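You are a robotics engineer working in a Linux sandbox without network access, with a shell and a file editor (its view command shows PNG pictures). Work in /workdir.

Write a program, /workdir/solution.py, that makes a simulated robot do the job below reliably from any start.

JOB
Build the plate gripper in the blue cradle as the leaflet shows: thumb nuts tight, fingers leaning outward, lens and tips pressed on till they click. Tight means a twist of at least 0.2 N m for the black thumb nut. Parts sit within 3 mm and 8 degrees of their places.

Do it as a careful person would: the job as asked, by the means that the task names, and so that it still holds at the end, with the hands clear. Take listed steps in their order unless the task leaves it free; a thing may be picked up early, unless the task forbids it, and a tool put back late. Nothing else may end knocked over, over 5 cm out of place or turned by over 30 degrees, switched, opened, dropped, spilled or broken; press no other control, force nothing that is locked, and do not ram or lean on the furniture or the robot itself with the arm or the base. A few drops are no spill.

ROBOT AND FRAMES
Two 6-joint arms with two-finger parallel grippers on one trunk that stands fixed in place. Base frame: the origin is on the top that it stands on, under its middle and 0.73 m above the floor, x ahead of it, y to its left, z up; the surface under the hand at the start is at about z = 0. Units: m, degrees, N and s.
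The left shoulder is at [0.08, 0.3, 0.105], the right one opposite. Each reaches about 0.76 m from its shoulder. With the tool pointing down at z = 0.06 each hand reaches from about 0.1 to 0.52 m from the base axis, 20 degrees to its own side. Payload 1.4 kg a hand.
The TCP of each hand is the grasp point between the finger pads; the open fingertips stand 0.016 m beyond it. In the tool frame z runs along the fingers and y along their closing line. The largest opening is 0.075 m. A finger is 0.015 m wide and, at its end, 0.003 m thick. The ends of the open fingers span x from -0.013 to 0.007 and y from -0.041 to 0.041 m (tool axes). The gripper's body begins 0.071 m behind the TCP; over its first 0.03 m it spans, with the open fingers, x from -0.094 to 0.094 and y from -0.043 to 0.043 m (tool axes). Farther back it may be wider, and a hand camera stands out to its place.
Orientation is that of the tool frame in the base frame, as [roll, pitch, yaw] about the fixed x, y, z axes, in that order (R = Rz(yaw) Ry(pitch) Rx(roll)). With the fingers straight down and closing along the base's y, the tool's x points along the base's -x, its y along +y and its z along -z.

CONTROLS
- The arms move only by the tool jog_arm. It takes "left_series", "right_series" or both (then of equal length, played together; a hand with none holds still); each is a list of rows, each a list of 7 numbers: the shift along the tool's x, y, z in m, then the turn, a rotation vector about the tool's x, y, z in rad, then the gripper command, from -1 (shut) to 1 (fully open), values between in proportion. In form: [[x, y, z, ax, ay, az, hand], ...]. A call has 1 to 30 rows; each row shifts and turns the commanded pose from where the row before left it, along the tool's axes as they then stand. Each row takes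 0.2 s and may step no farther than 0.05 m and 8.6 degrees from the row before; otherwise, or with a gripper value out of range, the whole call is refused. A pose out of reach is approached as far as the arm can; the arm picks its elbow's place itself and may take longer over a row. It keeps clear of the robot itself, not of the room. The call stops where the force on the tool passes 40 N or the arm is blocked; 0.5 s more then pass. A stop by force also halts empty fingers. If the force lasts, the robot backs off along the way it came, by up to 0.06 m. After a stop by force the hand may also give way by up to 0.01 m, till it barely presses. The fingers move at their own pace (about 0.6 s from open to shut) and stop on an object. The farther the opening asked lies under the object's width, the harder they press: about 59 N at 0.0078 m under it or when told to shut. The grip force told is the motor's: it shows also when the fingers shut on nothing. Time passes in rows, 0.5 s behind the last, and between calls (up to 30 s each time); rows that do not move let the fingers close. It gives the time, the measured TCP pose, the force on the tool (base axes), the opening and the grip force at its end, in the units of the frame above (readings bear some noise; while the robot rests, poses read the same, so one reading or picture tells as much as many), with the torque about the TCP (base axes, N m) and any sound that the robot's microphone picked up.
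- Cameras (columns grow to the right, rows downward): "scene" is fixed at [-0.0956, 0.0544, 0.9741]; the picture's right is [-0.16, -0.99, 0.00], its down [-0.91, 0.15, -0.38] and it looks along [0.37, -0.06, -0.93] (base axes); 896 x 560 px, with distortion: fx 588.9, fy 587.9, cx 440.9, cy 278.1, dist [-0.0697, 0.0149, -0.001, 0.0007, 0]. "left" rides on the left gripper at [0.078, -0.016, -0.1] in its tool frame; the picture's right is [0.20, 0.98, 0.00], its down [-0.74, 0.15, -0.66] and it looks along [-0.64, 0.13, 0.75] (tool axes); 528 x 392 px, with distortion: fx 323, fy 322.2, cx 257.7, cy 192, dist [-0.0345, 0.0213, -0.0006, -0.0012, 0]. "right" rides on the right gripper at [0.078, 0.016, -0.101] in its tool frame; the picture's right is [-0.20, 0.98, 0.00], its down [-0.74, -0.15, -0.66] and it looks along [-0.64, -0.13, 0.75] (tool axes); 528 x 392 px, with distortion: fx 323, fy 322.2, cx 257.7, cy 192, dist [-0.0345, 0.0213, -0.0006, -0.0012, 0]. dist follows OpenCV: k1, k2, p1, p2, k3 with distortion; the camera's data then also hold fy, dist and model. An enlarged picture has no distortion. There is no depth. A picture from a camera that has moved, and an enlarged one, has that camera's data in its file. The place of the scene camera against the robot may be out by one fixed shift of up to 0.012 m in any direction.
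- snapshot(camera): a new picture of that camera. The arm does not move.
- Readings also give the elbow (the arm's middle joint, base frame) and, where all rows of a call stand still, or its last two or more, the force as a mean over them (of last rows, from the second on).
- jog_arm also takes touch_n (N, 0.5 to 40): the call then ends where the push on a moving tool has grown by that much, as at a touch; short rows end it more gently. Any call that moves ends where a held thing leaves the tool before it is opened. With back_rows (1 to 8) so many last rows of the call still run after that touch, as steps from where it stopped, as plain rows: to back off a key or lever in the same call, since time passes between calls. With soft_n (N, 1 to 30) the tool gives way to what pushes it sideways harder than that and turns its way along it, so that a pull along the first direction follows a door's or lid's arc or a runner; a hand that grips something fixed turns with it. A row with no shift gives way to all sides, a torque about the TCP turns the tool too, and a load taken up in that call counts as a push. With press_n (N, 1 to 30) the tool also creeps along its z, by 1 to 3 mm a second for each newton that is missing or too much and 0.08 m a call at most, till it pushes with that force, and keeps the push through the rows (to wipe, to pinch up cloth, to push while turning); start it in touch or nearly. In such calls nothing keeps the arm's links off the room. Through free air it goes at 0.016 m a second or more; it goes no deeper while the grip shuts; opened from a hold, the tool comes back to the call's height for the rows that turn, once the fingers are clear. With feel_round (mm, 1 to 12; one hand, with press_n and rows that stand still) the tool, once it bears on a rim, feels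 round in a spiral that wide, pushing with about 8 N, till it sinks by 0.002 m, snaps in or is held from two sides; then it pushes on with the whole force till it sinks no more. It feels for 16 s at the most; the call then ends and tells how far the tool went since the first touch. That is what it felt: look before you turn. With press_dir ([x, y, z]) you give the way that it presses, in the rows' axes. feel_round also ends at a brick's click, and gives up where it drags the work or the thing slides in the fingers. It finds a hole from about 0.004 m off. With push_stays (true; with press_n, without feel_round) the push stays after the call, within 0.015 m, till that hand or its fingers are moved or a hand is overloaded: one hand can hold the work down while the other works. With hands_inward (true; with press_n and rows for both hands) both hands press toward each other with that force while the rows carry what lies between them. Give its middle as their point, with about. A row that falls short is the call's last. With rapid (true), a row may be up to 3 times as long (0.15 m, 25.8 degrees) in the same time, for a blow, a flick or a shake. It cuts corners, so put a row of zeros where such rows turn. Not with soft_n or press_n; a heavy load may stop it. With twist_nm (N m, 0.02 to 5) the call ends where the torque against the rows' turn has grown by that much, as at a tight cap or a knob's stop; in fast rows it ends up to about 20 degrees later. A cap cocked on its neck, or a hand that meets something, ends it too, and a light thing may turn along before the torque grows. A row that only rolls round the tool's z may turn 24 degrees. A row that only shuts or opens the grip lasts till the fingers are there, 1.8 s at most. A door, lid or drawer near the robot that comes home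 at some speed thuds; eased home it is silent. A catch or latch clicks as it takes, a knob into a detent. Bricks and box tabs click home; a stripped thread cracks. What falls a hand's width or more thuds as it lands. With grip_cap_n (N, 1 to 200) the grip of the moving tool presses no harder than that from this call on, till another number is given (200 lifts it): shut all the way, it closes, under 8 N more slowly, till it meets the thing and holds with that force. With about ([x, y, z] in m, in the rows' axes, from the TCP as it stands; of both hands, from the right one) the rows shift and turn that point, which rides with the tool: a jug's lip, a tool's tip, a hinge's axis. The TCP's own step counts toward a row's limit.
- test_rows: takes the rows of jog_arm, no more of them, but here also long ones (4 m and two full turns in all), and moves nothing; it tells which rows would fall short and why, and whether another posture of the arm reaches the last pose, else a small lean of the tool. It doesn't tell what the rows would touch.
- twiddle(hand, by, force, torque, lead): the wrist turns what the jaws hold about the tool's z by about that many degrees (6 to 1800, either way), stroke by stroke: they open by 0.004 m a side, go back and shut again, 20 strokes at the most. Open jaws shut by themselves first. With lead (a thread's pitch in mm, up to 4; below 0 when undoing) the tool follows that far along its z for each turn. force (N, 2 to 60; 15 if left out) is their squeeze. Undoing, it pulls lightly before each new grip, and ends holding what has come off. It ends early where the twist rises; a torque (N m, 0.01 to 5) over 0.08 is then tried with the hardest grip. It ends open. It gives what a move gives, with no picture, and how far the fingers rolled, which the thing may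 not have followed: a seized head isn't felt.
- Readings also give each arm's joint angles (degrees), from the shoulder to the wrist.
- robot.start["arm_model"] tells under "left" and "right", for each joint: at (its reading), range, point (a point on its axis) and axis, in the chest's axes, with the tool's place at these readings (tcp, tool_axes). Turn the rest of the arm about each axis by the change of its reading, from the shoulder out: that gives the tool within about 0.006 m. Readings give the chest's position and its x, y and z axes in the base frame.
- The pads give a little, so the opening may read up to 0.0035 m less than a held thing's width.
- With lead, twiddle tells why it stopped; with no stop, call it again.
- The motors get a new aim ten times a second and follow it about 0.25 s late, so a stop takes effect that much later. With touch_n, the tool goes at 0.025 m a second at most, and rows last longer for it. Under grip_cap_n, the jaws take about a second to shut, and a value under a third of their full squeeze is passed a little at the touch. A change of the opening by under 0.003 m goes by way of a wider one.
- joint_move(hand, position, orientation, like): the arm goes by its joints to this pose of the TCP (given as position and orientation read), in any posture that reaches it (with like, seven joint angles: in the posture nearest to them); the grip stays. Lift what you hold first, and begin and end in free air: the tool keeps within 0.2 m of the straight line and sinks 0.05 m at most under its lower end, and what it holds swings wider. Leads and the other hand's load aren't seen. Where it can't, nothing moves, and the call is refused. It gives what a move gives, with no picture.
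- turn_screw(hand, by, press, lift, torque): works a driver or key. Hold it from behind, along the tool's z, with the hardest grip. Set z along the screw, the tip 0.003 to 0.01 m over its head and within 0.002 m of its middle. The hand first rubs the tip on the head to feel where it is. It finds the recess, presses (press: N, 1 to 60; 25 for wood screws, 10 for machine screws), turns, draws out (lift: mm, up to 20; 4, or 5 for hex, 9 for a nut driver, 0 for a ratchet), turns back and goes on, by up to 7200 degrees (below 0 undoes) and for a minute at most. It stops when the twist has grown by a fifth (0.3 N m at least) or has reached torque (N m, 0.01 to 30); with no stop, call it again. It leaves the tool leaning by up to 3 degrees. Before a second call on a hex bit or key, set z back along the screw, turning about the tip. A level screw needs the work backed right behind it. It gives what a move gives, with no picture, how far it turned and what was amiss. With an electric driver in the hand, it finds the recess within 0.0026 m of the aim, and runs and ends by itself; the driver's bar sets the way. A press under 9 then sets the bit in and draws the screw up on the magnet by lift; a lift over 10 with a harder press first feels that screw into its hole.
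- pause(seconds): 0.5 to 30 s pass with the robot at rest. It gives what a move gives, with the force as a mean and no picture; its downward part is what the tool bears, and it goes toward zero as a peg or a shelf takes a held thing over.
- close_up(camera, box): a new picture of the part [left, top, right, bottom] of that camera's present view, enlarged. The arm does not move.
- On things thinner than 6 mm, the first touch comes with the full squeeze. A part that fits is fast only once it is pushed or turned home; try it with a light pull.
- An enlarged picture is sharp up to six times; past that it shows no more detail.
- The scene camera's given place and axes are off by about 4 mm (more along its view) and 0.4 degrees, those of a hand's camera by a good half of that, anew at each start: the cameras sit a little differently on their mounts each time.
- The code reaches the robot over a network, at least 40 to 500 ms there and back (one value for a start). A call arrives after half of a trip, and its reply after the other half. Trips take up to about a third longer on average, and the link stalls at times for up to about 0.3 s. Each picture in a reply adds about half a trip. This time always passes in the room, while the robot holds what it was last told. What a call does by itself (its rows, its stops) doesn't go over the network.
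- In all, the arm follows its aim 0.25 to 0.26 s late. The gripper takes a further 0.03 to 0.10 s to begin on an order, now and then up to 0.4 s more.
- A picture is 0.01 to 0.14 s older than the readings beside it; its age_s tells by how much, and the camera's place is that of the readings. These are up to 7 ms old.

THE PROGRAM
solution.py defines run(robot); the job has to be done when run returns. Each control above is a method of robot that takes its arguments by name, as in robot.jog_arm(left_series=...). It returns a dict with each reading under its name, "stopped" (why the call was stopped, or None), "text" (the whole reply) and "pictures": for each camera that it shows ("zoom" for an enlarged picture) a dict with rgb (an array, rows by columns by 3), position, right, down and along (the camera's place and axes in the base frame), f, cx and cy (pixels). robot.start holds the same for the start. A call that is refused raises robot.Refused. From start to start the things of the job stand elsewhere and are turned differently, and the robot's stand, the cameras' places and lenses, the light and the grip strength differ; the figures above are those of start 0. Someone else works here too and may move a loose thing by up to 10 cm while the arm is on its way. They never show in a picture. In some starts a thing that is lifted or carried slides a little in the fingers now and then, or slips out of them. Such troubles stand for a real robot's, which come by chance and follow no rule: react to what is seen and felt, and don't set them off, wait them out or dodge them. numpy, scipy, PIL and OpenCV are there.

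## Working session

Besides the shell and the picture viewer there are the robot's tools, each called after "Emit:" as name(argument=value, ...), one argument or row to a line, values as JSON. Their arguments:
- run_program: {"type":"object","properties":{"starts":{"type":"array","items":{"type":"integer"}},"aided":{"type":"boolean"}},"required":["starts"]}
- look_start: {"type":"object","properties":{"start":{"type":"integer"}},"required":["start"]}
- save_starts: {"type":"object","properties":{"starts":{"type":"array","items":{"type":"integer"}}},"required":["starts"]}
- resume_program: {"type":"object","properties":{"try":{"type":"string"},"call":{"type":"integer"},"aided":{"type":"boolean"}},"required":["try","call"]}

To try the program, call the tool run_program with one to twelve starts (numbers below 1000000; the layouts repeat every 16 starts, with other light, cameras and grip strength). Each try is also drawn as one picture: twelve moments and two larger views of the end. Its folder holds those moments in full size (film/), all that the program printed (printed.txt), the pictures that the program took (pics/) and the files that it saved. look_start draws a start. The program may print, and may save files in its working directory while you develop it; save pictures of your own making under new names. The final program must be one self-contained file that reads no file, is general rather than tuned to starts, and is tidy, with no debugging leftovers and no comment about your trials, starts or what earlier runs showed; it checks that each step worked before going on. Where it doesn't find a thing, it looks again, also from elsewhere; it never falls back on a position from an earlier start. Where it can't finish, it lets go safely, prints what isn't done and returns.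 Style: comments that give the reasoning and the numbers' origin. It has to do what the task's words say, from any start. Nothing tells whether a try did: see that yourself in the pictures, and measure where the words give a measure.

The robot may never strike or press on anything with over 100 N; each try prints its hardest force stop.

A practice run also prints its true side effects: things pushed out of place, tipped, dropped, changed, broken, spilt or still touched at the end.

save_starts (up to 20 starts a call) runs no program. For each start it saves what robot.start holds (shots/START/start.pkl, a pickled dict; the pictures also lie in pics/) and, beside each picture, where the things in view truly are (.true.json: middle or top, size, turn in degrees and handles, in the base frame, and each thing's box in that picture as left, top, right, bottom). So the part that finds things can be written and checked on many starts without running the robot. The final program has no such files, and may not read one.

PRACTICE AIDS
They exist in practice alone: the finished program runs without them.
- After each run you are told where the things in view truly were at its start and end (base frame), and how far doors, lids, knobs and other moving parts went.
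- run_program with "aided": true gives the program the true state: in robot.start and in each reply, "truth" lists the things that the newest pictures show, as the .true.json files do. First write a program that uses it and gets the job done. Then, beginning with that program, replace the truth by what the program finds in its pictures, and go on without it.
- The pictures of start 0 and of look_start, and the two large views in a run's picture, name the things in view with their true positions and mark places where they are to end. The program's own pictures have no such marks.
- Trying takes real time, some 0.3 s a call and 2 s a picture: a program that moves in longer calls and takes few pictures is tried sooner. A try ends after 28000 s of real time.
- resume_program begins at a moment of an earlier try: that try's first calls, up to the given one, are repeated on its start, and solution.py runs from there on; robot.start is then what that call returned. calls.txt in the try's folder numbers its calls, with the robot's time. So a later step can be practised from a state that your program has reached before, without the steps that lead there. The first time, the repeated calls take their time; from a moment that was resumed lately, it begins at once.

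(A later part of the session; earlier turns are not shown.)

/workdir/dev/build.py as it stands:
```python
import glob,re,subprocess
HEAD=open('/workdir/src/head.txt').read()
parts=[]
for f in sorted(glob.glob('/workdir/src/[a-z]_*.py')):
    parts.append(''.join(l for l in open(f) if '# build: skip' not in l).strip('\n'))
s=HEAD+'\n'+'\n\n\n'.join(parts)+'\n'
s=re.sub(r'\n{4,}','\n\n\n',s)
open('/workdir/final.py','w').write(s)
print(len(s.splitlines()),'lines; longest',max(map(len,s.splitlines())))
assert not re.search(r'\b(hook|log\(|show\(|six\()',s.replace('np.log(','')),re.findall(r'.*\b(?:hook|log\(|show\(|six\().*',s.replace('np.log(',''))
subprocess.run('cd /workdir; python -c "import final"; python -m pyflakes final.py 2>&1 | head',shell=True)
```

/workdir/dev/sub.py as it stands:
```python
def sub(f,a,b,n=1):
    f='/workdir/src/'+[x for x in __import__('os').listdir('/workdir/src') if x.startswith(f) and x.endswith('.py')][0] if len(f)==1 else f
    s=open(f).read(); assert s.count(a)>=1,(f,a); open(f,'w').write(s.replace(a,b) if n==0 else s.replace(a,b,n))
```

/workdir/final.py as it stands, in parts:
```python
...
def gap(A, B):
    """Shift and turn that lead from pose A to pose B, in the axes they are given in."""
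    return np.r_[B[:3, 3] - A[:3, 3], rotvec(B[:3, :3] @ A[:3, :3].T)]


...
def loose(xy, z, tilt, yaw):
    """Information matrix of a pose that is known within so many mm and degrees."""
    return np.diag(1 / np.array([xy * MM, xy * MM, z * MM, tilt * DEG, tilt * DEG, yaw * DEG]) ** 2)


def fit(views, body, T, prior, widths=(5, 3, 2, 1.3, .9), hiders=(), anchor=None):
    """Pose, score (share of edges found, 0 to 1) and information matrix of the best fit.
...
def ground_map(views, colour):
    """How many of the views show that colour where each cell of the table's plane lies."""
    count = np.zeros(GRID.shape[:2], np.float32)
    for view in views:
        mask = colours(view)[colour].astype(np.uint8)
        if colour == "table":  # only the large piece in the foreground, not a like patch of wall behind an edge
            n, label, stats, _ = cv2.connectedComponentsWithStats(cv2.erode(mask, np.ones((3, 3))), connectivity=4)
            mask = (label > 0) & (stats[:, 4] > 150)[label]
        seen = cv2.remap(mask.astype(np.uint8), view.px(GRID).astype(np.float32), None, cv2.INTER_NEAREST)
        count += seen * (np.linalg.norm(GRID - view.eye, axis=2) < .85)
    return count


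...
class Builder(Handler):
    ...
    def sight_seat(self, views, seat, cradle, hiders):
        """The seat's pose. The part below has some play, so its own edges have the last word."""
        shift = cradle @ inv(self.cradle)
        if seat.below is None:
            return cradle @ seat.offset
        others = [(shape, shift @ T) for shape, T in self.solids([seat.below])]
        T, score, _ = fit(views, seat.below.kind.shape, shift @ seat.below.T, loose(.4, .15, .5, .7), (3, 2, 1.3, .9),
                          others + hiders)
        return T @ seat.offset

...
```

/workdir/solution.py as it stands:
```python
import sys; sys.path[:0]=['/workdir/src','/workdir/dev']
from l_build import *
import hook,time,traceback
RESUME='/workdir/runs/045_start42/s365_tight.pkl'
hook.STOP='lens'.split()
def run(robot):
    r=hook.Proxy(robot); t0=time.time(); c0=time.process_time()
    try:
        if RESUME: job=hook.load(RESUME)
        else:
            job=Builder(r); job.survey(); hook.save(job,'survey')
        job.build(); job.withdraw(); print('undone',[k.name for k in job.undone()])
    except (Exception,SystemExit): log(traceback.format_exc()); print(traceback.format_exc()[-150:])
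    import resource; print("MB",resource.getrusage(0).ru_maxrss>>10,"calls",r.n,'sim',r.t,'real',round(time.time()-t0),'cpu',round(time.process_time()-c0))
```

```bash
cd /workdir; cat src/h_room.py src/i_survey.py
```

```text
from g_kinds import *  # build: skip


# ----------------------------------------------------------------------------
# What stands where, and ways for the arms between it all
# ----------------------------------------------------------------------------

class Part:
    def __init__(self, kind, T, score=1.0):
        self.kind, self.T, self.score = kind, T, score
        self.seat = None  # once it is mounted
        self.slack = False  # of a nut that is on its stud but not yet tight

    @property
    def solid(self):
        return self.kind.shape, self.T

    @property
    def side(self):
        """How it lies, if it has toppled."""
        return next((side for side in self.kind.sides if side.pose[2, :3] @ self.T[2, :3] > .95), None)

    @property
    def landed(self):
        """Its pose when it has come to rest on the table."""
        lie = self.side.pose if self.side else np.eye(4)
        return level(self.T @ inv(lie)) @ lie

    @property
    def resting(self):
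        """Its pose without the errors of measuring: level, and on the table unless it clearly lies on something."""
        height = (self.T - self.landed)[2, 3]
        return shifted(self.landed, height * (height > .006) * EZ)


class Seat:
    """A place for a part on the part below, or on the cradle."""

    def __init__(self, below, offset):
        self.below, self.offset = below, offset


# The jaw's foot is a long beam that the hand's camera does not see; the room it takes is read off side views.
JAW_ROOM = [(-68, -97, 7, 3, 31), (-50, -97, 7, 3, 27), (-41, -64, 7, 2.4, 20)] + JAW[2:]


@functools.lru_cache(64)
def hand_points(width):
    """Points on both faces of the jaws, as x, y, z and radius in the tool frame."""
    z, x0, x1, y0, y1 = np.array(JAW_ROOM).T
    points = []
    for level in (TIP_Z / MM, 10, 5, 0, -6, -14, -23, -32, -41, -50, -60):
        low, high, inner, outer = (np.interp(level, z, v) for v in (x0, x1, y0, y1))
        for x in np.linspace(low, high, int((high - low) / (5 if level > -15 else 11)) + 2):
            points += [(x, s * (width / MM / 2 + y), level, 0) for s in BOTH for y in (inner, outer)]
    return np.array(points) * MM


# Balls round the gripper's body (tool frame, mm), and round the robot's camera pole (base frame, m).
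BODY = np.array([(x, y, -86, 21) for x in (-78, -44, -8) for y in (-28, 0, 28)]
                + [(-44, 0, -120, 38), (-44, 0, -150, 38), (20, 0, -110, 12), (50, 0, -108, 12)]) * MM
POLE = np.array([(.02, 0, .02, .065), (.02, 0, .075, .05)]
                + [(.02 - .3 * t, 0, .075 + t, .04) for t in np.arange(.04, .5, .04)])
BASE_PLATE = np.array([.042, .105])  # half the size of the plate under each arm
TRUNK = np.r_[POLE, [[*base[:2], z, .05] for base in BASES.values() for z in (.02, .08, .14)]]


def behind_trunk(eyes, spots, margin=0.0):
    """Which lines of sight pass through the pole or an arm's base."""
    ray, blocked = spots - eyes, False
    for ball in TRUNK:
        t = np.clip(((ball[:3] - eyes) * ray).sum(-1) / (ray * ray).sum(-1), 0, 1)
        blocked |= np.linalg.norm(eyes + t[..., None] * ray - ball[:3], axis=-1) < ball[3] + margin
    return blocked


def arm_balls(arm, Q):
    """Balls round the gripper's body, the camera and the links (the last seven) for each posture."""
    T, P, axes = chain(arm.base, Q)
    local = np.r_[BODY, [[.084, arm.mount[1, 3], -.108, .0165]]]
    links = [P[:, 4] - .035 * axes[:, 4], P[:, 3]] + [P[:, 3] + t * (P[:, 2] - P[:, 3]) for t in (.25, .5, .75, 1)]
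    links += [P[:, 2] + t * (P[:, 1] - P[:, 2]) for t in (.25, .5, .75, 1)] + [P[:, 0] + .04 * EZ]
    radii = np.r_[local[:, 3], .048, .042, .04, .04, .045, .05, .045, .04, .04, .045, .045]
    return np.concatenate([move(T, local[:, :3]), np.stack(links, 1)], 1), radii, len(local)


def block_distance(points, block, T):
    p = np.abs(move(inv(T).astype(np.float32), points) - block[:3].astype(np.float32))
    x, y, z = p[..., 0] - (block[3] - block[6]), p[..., 1] - (block[4] - block[6]), p[..., 2] - block[5]
    side = np.hypot(np.maximum(x, 0), np.maximum(y, 0)) + np.minimum(np.maximum(x, y), 0) - block[6]
    return np.hypot(np.maximum(side, 0), np.maximum(z, 0)) + np.minimum(np.maximum(side, z), 0)


PARKED = 35
DROOP = np.array([0, 2.5, 0, 0, 0, 0]) * DEG  # a moving shoulder trails some three times as far as a resting one


def stance(arm, azimuth, wrist=84):
    """The drawn-in posture for looking over the table; the azimuth counts outward. Both are in degrees."""
    return np.array([arm.side * azimuth, -15, 108, wrist, 0, 0]) * DEG + arm.errors[0]


class Room:
    def __init__(self, arms):
        self.arms, self.parts = arms, []
        self.cradle = self.leaflet = None
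        self.outline = None  # the table's edges as rows (nx, ny, d); walls stand behind some of them
        self.floor = 0.0  # raised while the parts' places are not known

    def solids(self, skip=()):
        return [(CRADLE, self.cradle)] + [p.solid for p in self.parts if p not in skip]

    def blocks(self, skip=()):
        return [(CRADLE_BLOCKS, self.cradle)] + [(p.kind.blocks, p.T) for p in self.parts if p not in skip]

    def hidden(self, spot, eyes, skip=(), margin=0.0):
        """From which of the eyes a spot cannot be seen."""
        solids = self.solids(skip) + [(SCREEN, self.leaflet @ BOARD_LEAN)]
        blocked = [shape.hides(move(inv(T), eyes), move(inv(T), spot)) for shape, T in solids]
        return np.any(blocked, 0) | behind_trunk(eyes, spot, margin)

    def mounted(self):
        return [p for p in self.parts if p.seat]

    def pose_of(self, seat):
        return (seat.below.T if seat.below else self.cradle) @ seat.offset

    def clearance(self, arm, Q, width, held=None, skip=(), also=(), floor=None, now=False):
        """The least distance, for each posture, of arm and held part from all else.

        held: (kind, pose in the tool); also: further (blocks, pose) pairs to keep clear of. The other
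        arm is taken as it stands now, or else as parked.
        """
        Q = np.reshape(Q, (-1, 6))
        result, ok = np.full(len(Q), -1.0), ~np.isnan(Q).any(1)
        if not ok.any():
            return result
        balls, radii, n = arm_balls(arm, Q[ok])
        local = hand_points(round(width, 3))[:, :3]
        if held:
            local = np.r_[local, move(held[1], held[0].shape.P[::max(1, len(held[0].shape.P) // 200)])]
        elif now and arm.aim < width - .005:  # jaws that shut on the way must not catch anything
            local = np.r_[local, hand_points(round(arm.aim, 3))[:, :3]]
        fine = move(forward(arm.base, Q[ok]), local).astype(np.float32)
        X = np.concatenate([fine, balls[:, :-5].astype(np.float32)], 1)
        r = np.r_[np.zeros(len(local)), radii[:-5]].astype(np.float32)
        least = (X[..., 2] - r).min(1) - (self.floor if floor is None else floor)
        low, high = (X - r[:, None]).min(1) - .03, (X + r[:, None]).max(1) + .03
        for blocks, T in self.blocks(skip) + list(also):
            for block, middle in zip(blocks, move(T, blocks[:, :3])):
                size = np.abs(T[:3, :3]) @ block[3:6]
                i = np.flatnonzero(((middle + size > low) & (middle - size < high)).all(1))
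                if len(i):
                    least[i] = np.minimum(least[i], (block_distance(X[i], block, T) - r).min(1))
        # The leaflet, the walls and the robot itself are known less well, and get extra room.
        X, r = np.concatenate([fine[:, ::3], balls[:, :-5]], 1), np.r_[np.zeros(len(local[::3])), radii[:-5]]
        board = np.array([.1, 0, .11, .1, BOARD_WIDTH / 2, .2, 0])
        least = np.minimum(least, (block_distance(X, board, self.leaflet @ BOARD_LEAN) - r).min(1) - .006)
        inside = -(X[..., :2] @ self.outline[:, :2].T + self.outline[:, 2]).max(-1) - r
        home = .2 - np.linalg.norm(X[..., :2] - arm.base[:2], axis=-1) - r
        least = np.minimum(least, np.maximum(inside, home).min(1))
        other = next(a for a in self.arms if a is not arm)
        q = other.q if now else stance(other, PARKED)
        centres, sizes, _ = arm_balls(other, q[None])
        fingers = move(forward(other.base, q), [-.03, 0, -.035])
        others = np.r_[POLE, np.c_[centres[0], sizes + .015], [[*fingers, .075]]]
        for ball in others:
            least = np.minimum(least, (np.linalg.norm(X - ball[:3], axis=-1) - r).min(1) - ball[3])
        # The robot keeps the hand off its own upper arm and base, and goes by its readings in that.
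        # Its margin varies from none to 10 mm, so this room counts half.
        read = Q[ok] - arm.errors[0]
        balls = arm_balls(arm, read)[0]
        X = np.concatenate([move(forward(arm.base, read), local[::3]), balls[:, :n]], 1)
        for k in range(-5, 0):
            apart = np.linalg.norm(X - balls[:, k, None], axis=-1) - r[:X.shape[1]] - radii[k]
            least = np.minimum(least, apart.min(1) / 2 - .0005)
        result[ok] = least
        return result

    def reach(self, arm, T):
        """Joint angles for each pose, the tool leant away from the shoulder as little as it must be."""
        T = np.reshape(T, (-1, 4, 4))
        d = T[:, :3, 3] - arm.base
        H = spin(2, np.arctan2(d[:, 1], d[:, 0]))[:, None]
        R = H @ spin(1, -np.arange(0, 50, 2) * DEG) @ np.swapaxes(H, -1, -2) @ T[:, None, :3, :3]
        Q = arm.solve(pose(R, T[:, None, :3, 3]), 2.5 * DEG)
        return Q[np.arange(len(Q)), np.isnan(Q).any(-1).argmin(1)]

    def rise(self, arm, q, height):
        """Postures from q straight up, drawing in a little where the arm is stretched."""
        T = forward(arm.base, q)
        steps = np.linspace(0, height, int(height / .012) + 2)[1:, None]
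        for inward in (0, .4, .8):
            Q = self.reach(arm, shifted(T, steps * (EZ + inward * unit((arm.base - T[:3, 3]) * [1, 1, 0]))))
            if not np.isnan(Q).any():
                return [q] + list(Q) * bool(height)
        return None

    def route(self, arm, goal, width, held=None, skip=()):
        """A way to the goal: up, across by the joints, and down; as low as leaves 15 mm of room.

        If it can be done, there is also room for a shoulder that trails on the way, and an empty hand
        crosses over the tallest loose part, as that may have been moved.
        """
        tallest = max([p.kind.height for p in self.parts if not p.seat and not held], default=0)
        start, best = arm.q, (-1, None)
        z0, z1 = forward(arm.base, np.array([start, goal]))[:, 2, 3]
        ends = self.clearance(arm, [start, goal], width, held, skip, now=True)
        ends_of_swing = [(q[0], q[5]) for q in (start, goal)]  # stops on the way, drawn in: (azimuth, roll)
        vias = [[], [np.mean(ends_of_swing, 0)], ends_of_swing]
        vias += [[(arm.side * azimuth * DEG, q[5]) for q in (start, goal)] for azimuth in (-30, 10)]
        for via, level in itertools.product(vias, (None, 0, .02, .045, .07, .1, .135, .17)):
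            if level is None:
                up, down = [start], [goal]
            else:
                top = max(z0, z1, level + min(z0, z1)) + .2 * level
                up, down = self.rise(arm, start, top - z0), self.rise(arm, goal, top - z1)
            if up is None or down is None:
                continue
            stops = [up[-1]] + [np.r_[azimuth, np.array([-12, 92, 78, 0]) * DEG, roll] for azimuth, roll in via]
            across = [q for a, b in zip(stops, stops[1:] + down[-1:]) for q in between(arm, a, b, bool(held))]
            path = up[1:] + up[-1:] * (len(up) > 1) + across + down[::-1] * (len(down) > 1)
            # Near its ends the way need only be as free as they are; the need grows with the distance from them.
            p = forward(arm.base, np.array([start] + path))[:, :3, 3]
            swung = np.abs(np.diff([start] + path, axis=0)).max(1) * .05
            gone = np.cumsum(np.maximum(np.linalg.norm(np.diff(p, axis=0)[:, :2], axis=1), swung))
            need = np.minimum(.015, np.minimum(min(ends[0], .003) - .001 + .3 * gone,
                                               min(ends[1], .003) - .001 + .3 * (gone[-1] - gone)))
            spare = (self.clearance(arm, path, width, held, skip, now=True) - need).min()
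            if spare >= 0:
                midway = np.minimum(gone, gone[-1] - gone) > .04
                drooping = self.clearance(arm, np.array(path)[midway] + DROOP, width, held, skip, now=True) - .01
                spare = np.r_[0, drooping, p[1:, 2][midway] - TIP_Z - tallest - .005].min() / 100
            if spare >= 0:
                return path
            best = max(best, (spare, path), key=lambda b: b[0])
        if best[0] < -.009:
            raise NoWay("no free way for the %s arm" % arm.hand)
        return best[1]

    def viewpoints(self, arm, target, distances, width, held=None):
        """Free postures whose camera has the target in the open part of its picture, beyond the fingers."""
        d = target - arm.base
        grid = np.array(list(itertools.product(range(-105, 106, 15), range(0, 46, 9), (-18, 0, 18), distances)))
        roll, lean, swing = grid[:, :3].T * DEG
        R = spin(2, np.arctan2(d[1], d[0])) @ spin(1, -lean) @ spin(0, swing) @ spin(2, roll) @ DOWN
        seen = arm.mount[:3, 3] + grid[:, 3:] * unit(np.array([-.38, .08 * arm.side, .92]))
        Q = arm.solve(pose(R, target - (R @ seen[..., None])[..., 0]), 5 * DEG)
        Q = Q[~np.isnan(Q).any(1)]
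        return Q[self.clearance(arm, Q, width, held) > .02]


def between(arm, a, b, gently=False):
    """Postures from a to b by the joints, one a row, starting and ending slowly."""
    p = forward(arm.base, np.linspace(a, b, 9))[:, :3, 3]
    length = np.linalg.norm(np.diff(p, axis=0), axis=1).max() * 8
    turn = np.linalg.norm(rotvec(forward(arm.base, a)[:3, :3].T @ forward(arm.base, b)[:3, :3]))
    rows = max(length / (.024 if gently else .032), max(turn, np.abs(b - a).max()) / (6.3 * DEG))
    speed = np.minimum(np.minimum(np.arange(1, rows + 3), np.arange(1, rows + 3)[::-1]) / 2.5, 1)
    return list(a + np.cumsum(speed)[:, None] / speed.sum() * (b - a))
from h_room import *  # build: skip


# ----------------------------------------------------------------------------
# Getting to know the table: the cradle, the arms' errors, the leaflet, the parts
# ----------------------------------------------------------------------------

# Azimuths and the wrist's bend. The hand hides 36 degrees of a picture that is 78 wide; a second sweep,
# if the first is not enough, looks in between and farther out.
SWEEPS = (((-105, -70, -35, 0, PARKED), 84), ((-88, -52, -18, 18, PARKED), 70))
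FOUND = .42  # true fits score 0.5 to 0.8, fits on other things under 0.4
ON_TABLE = loose(15, 1.5, .7, 15)
TALLEST = max(kind.height for kind in KINDS.values())


def blobs(mask, least):
    """The connected patches of a mask, largest first."""
    n, label, stats, _ = cv2.connectedComponentsWithStats(mask.astype(np.uint8))
    return [label == i for i in 1 + np.argsort(-stats[1:, 4]) if stats[i, 4] >= least]


def middle_of(patch):
    return np.argwhere(patch).mean(0)[::-1]


def turned(kind, T):
    """The pose turned about the part's middle, in steps of yaw that move its ends by some 7 mm."""
    yaws = np.arange(0, (kind.period or 1) if T[2, 2] > .7 else 360, 5 if kind.shape.radius > .06 else 15) * DEG
    return [nudge(T, move(T, kind.shape.centre), np.r_[np.zeros(5), yaw]) for yaw in yaws]


def coloured(view, kind, T, hiders=()):
    """The share of the part's pixels that have its colour."""
    masks = colours(view)
    inside = view.mask([(kind.shape, T)], -1) & masks["free"] & ~view.mask(hiders)
    return masks[kind.colour][inside].mean() if inside.any() else 0.0


class Surveyor(Room):
    def __init__(self, robot):
        super().__init__([Arm(robot, hand) for hand in BASES])
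        self.sightings, self.views = [], []
        self.leads = {}  # where a part of each kind was last missed
        self.bare = None  # for each cell of the grid, how many views have shown bare table there

    def travel(self, arm, goal, held=None, skip=()):
        if not arm.synced:
            arm.sync()
        if np.abs(goal - arm.q).max() > 1.5 * DEG:
            width = arm.width if held else max(arm.width, arm.aim)
            arm.follow(between(arm, arm.q, goal) if self.leaflet is None else self.route(arm, goal, width, held, skip))

    def park(self, arm):
        self.travel(arm, stance(arm, PARKED))

    def find_mount(self, arm):
        """Where the camera really sits on the hand, from its picture of the open fingers."""
        view = arm.look(move(arm.tool, hand_points(FULL_OPENING)[:60, :3]))
        view.place(arm.told_mount, [])
        shape = jaws(round(arm.width, 4))
        shift, _ = slide(view, shape, np.eye(4), 45)
        start = pose(p=view.camera[:3, :2] @ shift * .125 / view.f)  # the fingers are 0.125 m from the lens
        T, score, _ = fit([view], shape, start, loose(2.5, 2.5, .25, .25), (8, 5, 3, 2, 1.3, .9), anchor=np.eye(4))
        if score > .33:  # half of the fingers' edges are black on black
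            arm.mount = inv(T) @ arm.told_mount

    def sight_cradle(self, view):
        """Look for the blue cradle in a wide view, and measure it in a close-up."""
        for patch in blobs(colours(view)["blue"], 900)[:2]:
            spot = view.ground(middle_of(patch), .015)
            poses = flat(spot[0], spot[1], np.arange(0, 180, 5) * DEG)
            T, score, _ = search(view, CRADLE, poses, .07, loose(30, 20, 4, 10))
            if score > FOUND and Edges(view, CRADLE, T).seen > .5 and abs(T[2, 3]) < .05:
                return self.measure_cradle(view.arm, T, loose(5, 5, 1, 1))
        return False

    def measure_cradle(self, arm, guess, prior):
        view = arm.look(move(guess, CRADLE.corners))
        T, score, H = search(view, CRADLE, [guess], .025, prior)
        if score < FOUND:
            return False
        if self.cradle is None:
            self.cradle = flat(T[0, 3], T[1, 3], yaw_of(T))
        if abs(wrap(yaw_of(T) - yaw_of(self.cradle))) > np.pi / 2:
            T = T @ flat(0, 0, np.pi)
        self.learn(view, T, H)
        return True

    def learn(self, view, cradle, information):
        self.sightings.append(Sighting(view, cradle, information))
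        before, self.cradle = self.cradle, calibrate(self.arms, self.sightings, self.cradle)
        for part in self.parts:
            if part.seat:
                part.T = self.cradle @ inv(before) @ part.T

    def map_table(self):
        """Find the leaflet's stand and the table's edges, which the arms must keep clear of."""
        table, pale = (ground_map([view.renew() for view in self.views], colour) for colour in ("table", "pale"))
        leaflet, match = find_leaflet(self.views, table, pale)
        if match < .5:
            return False
        self.leaflet, self.bare = leaflet, table
        bare = cv2.morphologyEx((table > pale / 2).astype(np.uint8), cv2.MORPH_OPEN, np.ones((4, 4)))
        cells = GRID[blobs(cv2.dilate(bare, np.ones((3, 3))), 1)[0]]
        cells = cells[move(inv(self.leaflet), cells)[:, 0] < STAND_DEPTH + .02]  # the leaflet stands by the wall
        cells = np.r_[cells, move(self.leaflet, np.array([[.8 * STAND_DEPTH, s * BOARD_WIDTH / 2, 0] for s in BOTH]))]
        self.outline = ConvexHull(cv2.approxPolyDP(
            cv2.convexHull(cells[:, :2].astype(np.float32)), CELL, True)[:, 0]).equations
        return True

    def calibrate_arm(self, arm, count=7):
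        """See the cradle from postures that differ as much as possible."""
        Q = self.viewpoints(arm, move(self.cradle, CRADLE.centre), (.2, .26, .33, .42), 0)
        chosen = [arm.q]
        for _ in range(count if len(Q) else 0):
            apart = np.linalg.norm((Q[:, None] - chosen) * [2, 1.5, 1, 1, 1.5, .5], axis=2).min(1)
            chosen.append(Q[apart.argmax()])
        for q in sorted(chosen[1:], key=lambda q: q[5]):
            try:
                self.travel(arm, q)
            except Trouble:
                continue
            self.measure_cradle(arm, self.cradle, loose(10, 10, 2, 2))
        self.park(arm)

    def sweep(self, arm, azimuths, wrist):
        """Look over the table. The fingers are first seen against it, at as many places as that takes."""
        for azimuth in (-20, -70, 10, -45):
            if arm.mount is arm.told_mount:
                arm.aim = FULL_OPENING
                self.travel(arm, stance(arm, azimuth))
                self.find_mount(arm)
        arm.aim = 0.0  # shut jaws hide less
        for azimuth in azimuths:
            self.travel(arm, stance(arm, azimuth, wrist))
            self.views.append(arm.look())
            self.sight_cradle(self.views[-1])

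    def survey(self):
        for azimuths, wrist in SWEEPS:
            for arm in self.arms:
                self.sweep(arm, azimuths, wrist)
            if self.cradle is not None and self.map_table():
                break
        else:
            raise Trouble("the %s is not to be seen" % ("blue cradle" if self.cradle is None else "leaflet's stand"))
        self.floor = TALLEST
        for arm in self.arms:
            self.calibrate_arm(arm)
        self.map_table()
        self.find_parts(self.views)

    def on_table(self, points, plates=False):
        """Which points lie over the part of the table where things can stand, with or without the arms' plates."""
        u = move(inv(self.leaflet), points)
        ok = (points[..., :2] @ self.outline[:, :2].T + self.outline[:, 2]).max(-1) < -.01
        ok &= (u[..., 0] < -.004) | (np.abs(u[..., 1]) > BOARD_WIDTH / 2 + .004)
        for base in () if plates else BASES.values():
            ok &= (np.abs(points - base)[..., :2] > BASE_PLATE).any(-1)
        return ok & (np.linalg.norm(points[..., :2] - POLE[0, :2], axis=-1) > .06)

    def strangers(self, view, colour):
        """Patches of a colour on the table that no known thing accounts for: (size in m, pixel, whole)."""
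        masks = colours(view)
        ground = view.ground(np.dstack(np.meshgrid(*map(np.arange, view.rgb.shape[1::-1]))))
        if "room" not in view.cache:
            covered = behind_trunk(view.eye, ground, .01) | view.mask([(BOARD, self.leaflet @ BOARD_LEAN)], 5)
            near = np.linalg.norm(ground - view.eye, axis=2) < .85
            view.cache["room"] = {plates: self.on_table(ground, plates) & near & ~covered for plates in (False, True)}
        room = view.cache["room"][colour in HUES]  # on the grey plates only a hue stands out
        mask = masks[colour] & room & ~view.mask(self.solids(), 5 if colour == "plain" else 3)
        if colour == "plain":
            mask = cv2.morphologyEx(mask.astype(np.uint8), cv2.MORPH_CLOSE, np.ones((3, 3)))
        mask = cv2.morphologyEx(mask.astype(np.uint8), cv2.MORPH_OPEN, np.ones((5, 5) if colour == "plain" else (3, 3)))
        border = cv2.dilate(np.pad(~masks["free"][2:-2, 2:-2], 2, constant_values=True).astype(np.uint8), np.ones((5, 5)))
        found = []
        for patch in blobs(mask, 25)[:12]:
            u = middle_of(patch)
            scale = np.linalg.norm(view.ground(u) - view.eye) / view.f
            found.append((np.sqrt(patch.sum()) * scale, u, not border[patch].any()))
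        return found

    def identify(self, view, kinds, pixel, reach):
        """The kind that fits best at a pixel: (score, part). One that went missing may have toppled."""
        best = (0.0, None)
        for kind in kinds:
            for lie, doubt in [(np.eye(4), 0)] + [(side.pose, .05) for side in kind.sides if kind in self.leads]:
                centre = move(lie, kind.shape.centre)
                poses = turned(kind, shifted(lie, view.ground(pixel, centre[2]) - centre))
                T, score, _ = search(view, kind.shape, poses, reach * kind.shape.radius + .004, ON_TABLE)
                if coloured(view, kind, T) > .4 and Edges(view, kind.shape, T).seen > .45 and self.is_free(kind, T):
                    best = max(best, (score - doubt, Part(kind, T, score)), key=lambda b: b[0])
        view.forget()
        return best

    def is_free(self, kind, T, skip=(), room=-.003):
        """Whether a part could stand there without sticking in another."""
        points = move(T, kind.shape.P[::4])
        return self.on_table(move(T, kind.shape.centre), True) and all(
            block_distance(points, block, U).min() > room for blocks, U in self.blocks(skip) for block in blocks
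            if np.linalg.norm(U[:2, 3] - T[:2, 3]) < .25)

    def missing(self, name):
        return NEEDED[name] - sum(p.kind.name == name for p in self.parts)

    def find_parts(self, views):
        """Add the parts that the views show and that are not known yet; the easiest to tell come first."""
        groups = (["slider"], ["disc"], ["lens"], ["tip"], ["housing", "cover"], ["motor"], ["nut"], ["finger"])
        for names in groups:
            tried = set()
            while any(self.missing(name) > 0 for name in names):
                kinds = [KINDS[name] for name in names if self.missing(name) > 0]
                low, high = KINDS[names[0]].patch
                candidates = [(not whole, np.linalg.norm(view.ground(u) - view.eye), i, tuple(u.round()))
                              for i, view in enumerate(views) for size, u, whole in self.strangers(view, kinds[0].colour)
                              if low < size / MM < high]
                results = []
                for cut, _, i, u in sorted(c for c in candidates if c[2:] not in tried):
                    results.append(self.identify(views[i], kinds, np.array(u), .9 if cut else .6))
                    if results[-1][0] < FOUND:
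                        tried.add((i, u))
                    elif results[-1][0] > FOUND + .13 and not cut:
                        break
                score, part = max(results + [(0, None)], key=lambda r: r[0])
                if score < FOUND:
                    break
                self.parts.append(part)
```

```bash
cd /workdir/dev; python - <<'E'
from sub import sub
sub('f','n, label, stats, _ = cv2.connectedComponentsWithStats(cv2.erode','_, label, stats, _ = cv2.connectedComponentsWithStats(cv2.erode')
sub('i','n, label, stats, _ = cv2.connectedComponentsWithStats(mask','_, label, stats, _ = cv2.connectedComponentsWithStats(mask')
sub('l','''        T, score, _ = fit(views, seat.below.kind.shape, shift @ seat.below.T, loose(.4, .15, .5, .7), (3, 2, 1.3, .9),
                          others + hiders)
        log("  below", six(gap(shift @ seat.below.T, T)), score)  # build: skip''','''        T = fit(views, seat.below.kind.shape, shift @ seat.below.T, loose(.4, .15, .5, .7), (3, 2, 1.3, .9), others + hiders)[0]
        log("  below", six(gap(shift @ seat.below.T, T)))  # build: skip''')
sub('e','''    @property
    def force(self):
        return np.array(self.reply.get(self.hand + "_mean force", self.reply[self.hand + "_wrist_force"]))

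''','''    @property  # build: skip
    def force(self):  # build: skip
        return np.array(self.reply.get(self.hand + "_mean force", self.reply[self.hand + "_wrist_force"]))  # build: skip
  # build: skip
''')
E
python build.py; python lint.py; cat ../src/head.txt; grep -n "#" ../final.py | grep -v "# ---\|# -- " | grep -i "run\b\|start\|trial\|tried\|seen\|observ\|test" | cut -c1-170
```

```text
python3.13: No module named pyflakes
2438 lines; longest 132
unused globals {'run'}
unused attrs set()
unknown attrs {'PRIOR'}
longest 132 lines 2438
"""Builds the plate gripper in the blue cradle, in the leaflet's order.

The arms' readings are millimetres and degrees off, and the parts fit within a millimetre. So all
that must be exact is measured in the hand cameras, by laying models of the things over close-ups:

1. Survey: find the cradle, the leaflet's stand, the table's edges and the parts, and calibrate
   both arms against the cradle.
2. For each part: choose a hand and a grasp that suit both ends, find the part anew, grip it, measure
   it in the jaws, align it over its seat by sight, press it in, let go and inspect it. Nuts are then
   turned till their twist is read; lens and tips are pressed till they click.
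3. After a setback (a part moved, slid or fell, or a move stopped) the hands are freed, what is
   missing is looked for, and the step is planned again.

Lengths are in metres and angles in radians, unless a comment or a factor (MM, DEG) says otherwise.
"""
112:# Kinematics. The lengths are those of robot.start["arm_model"]. The joints are
619:        ok &= q[..., 1] > -35 * DEG  # farther back, the elbow leaves the room that the cameras have seen
810:        for i, arm in enumerate(arms):  # at the start the fingertips lie within some 3 mm of their reading
1269:        ends_of_swing = [(q[0], q[5]) for q in (start, goal)]  # stops on the way, drawn in: (azimuth, roll)
1381:        start = pose(p=view.camera[:3, :2] @ shift * .125 / view.f)  # the fingers are 0.125 m from the lens
1870:        room = cv2.dilate(cv2.blur(unseen, (3, 3)), np.ones((7, 7))).ravel()  # is there room for a part near by?
2166:        if kind.shape.radius > .06:  # it would hide what it goes on, so that is first seen from one side
2305:        turns = (wrap(start - yaw_of(arm.tool) - 2) + 2) / (2 * np.pi)  # a stroke may pass half a turn
2368:        if kind.name == "nut":  # a first stroke starts it on its thread
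```

```bash
cd /workdir; cp final.py solution.py; rm -rf dev/src_047; cp -r src dev/src_047; cp final.py dev/final_047.py; md5sum solution.py
```

```text
261175a9baf06fa8c42058b3a6d2d009  solution.py
```

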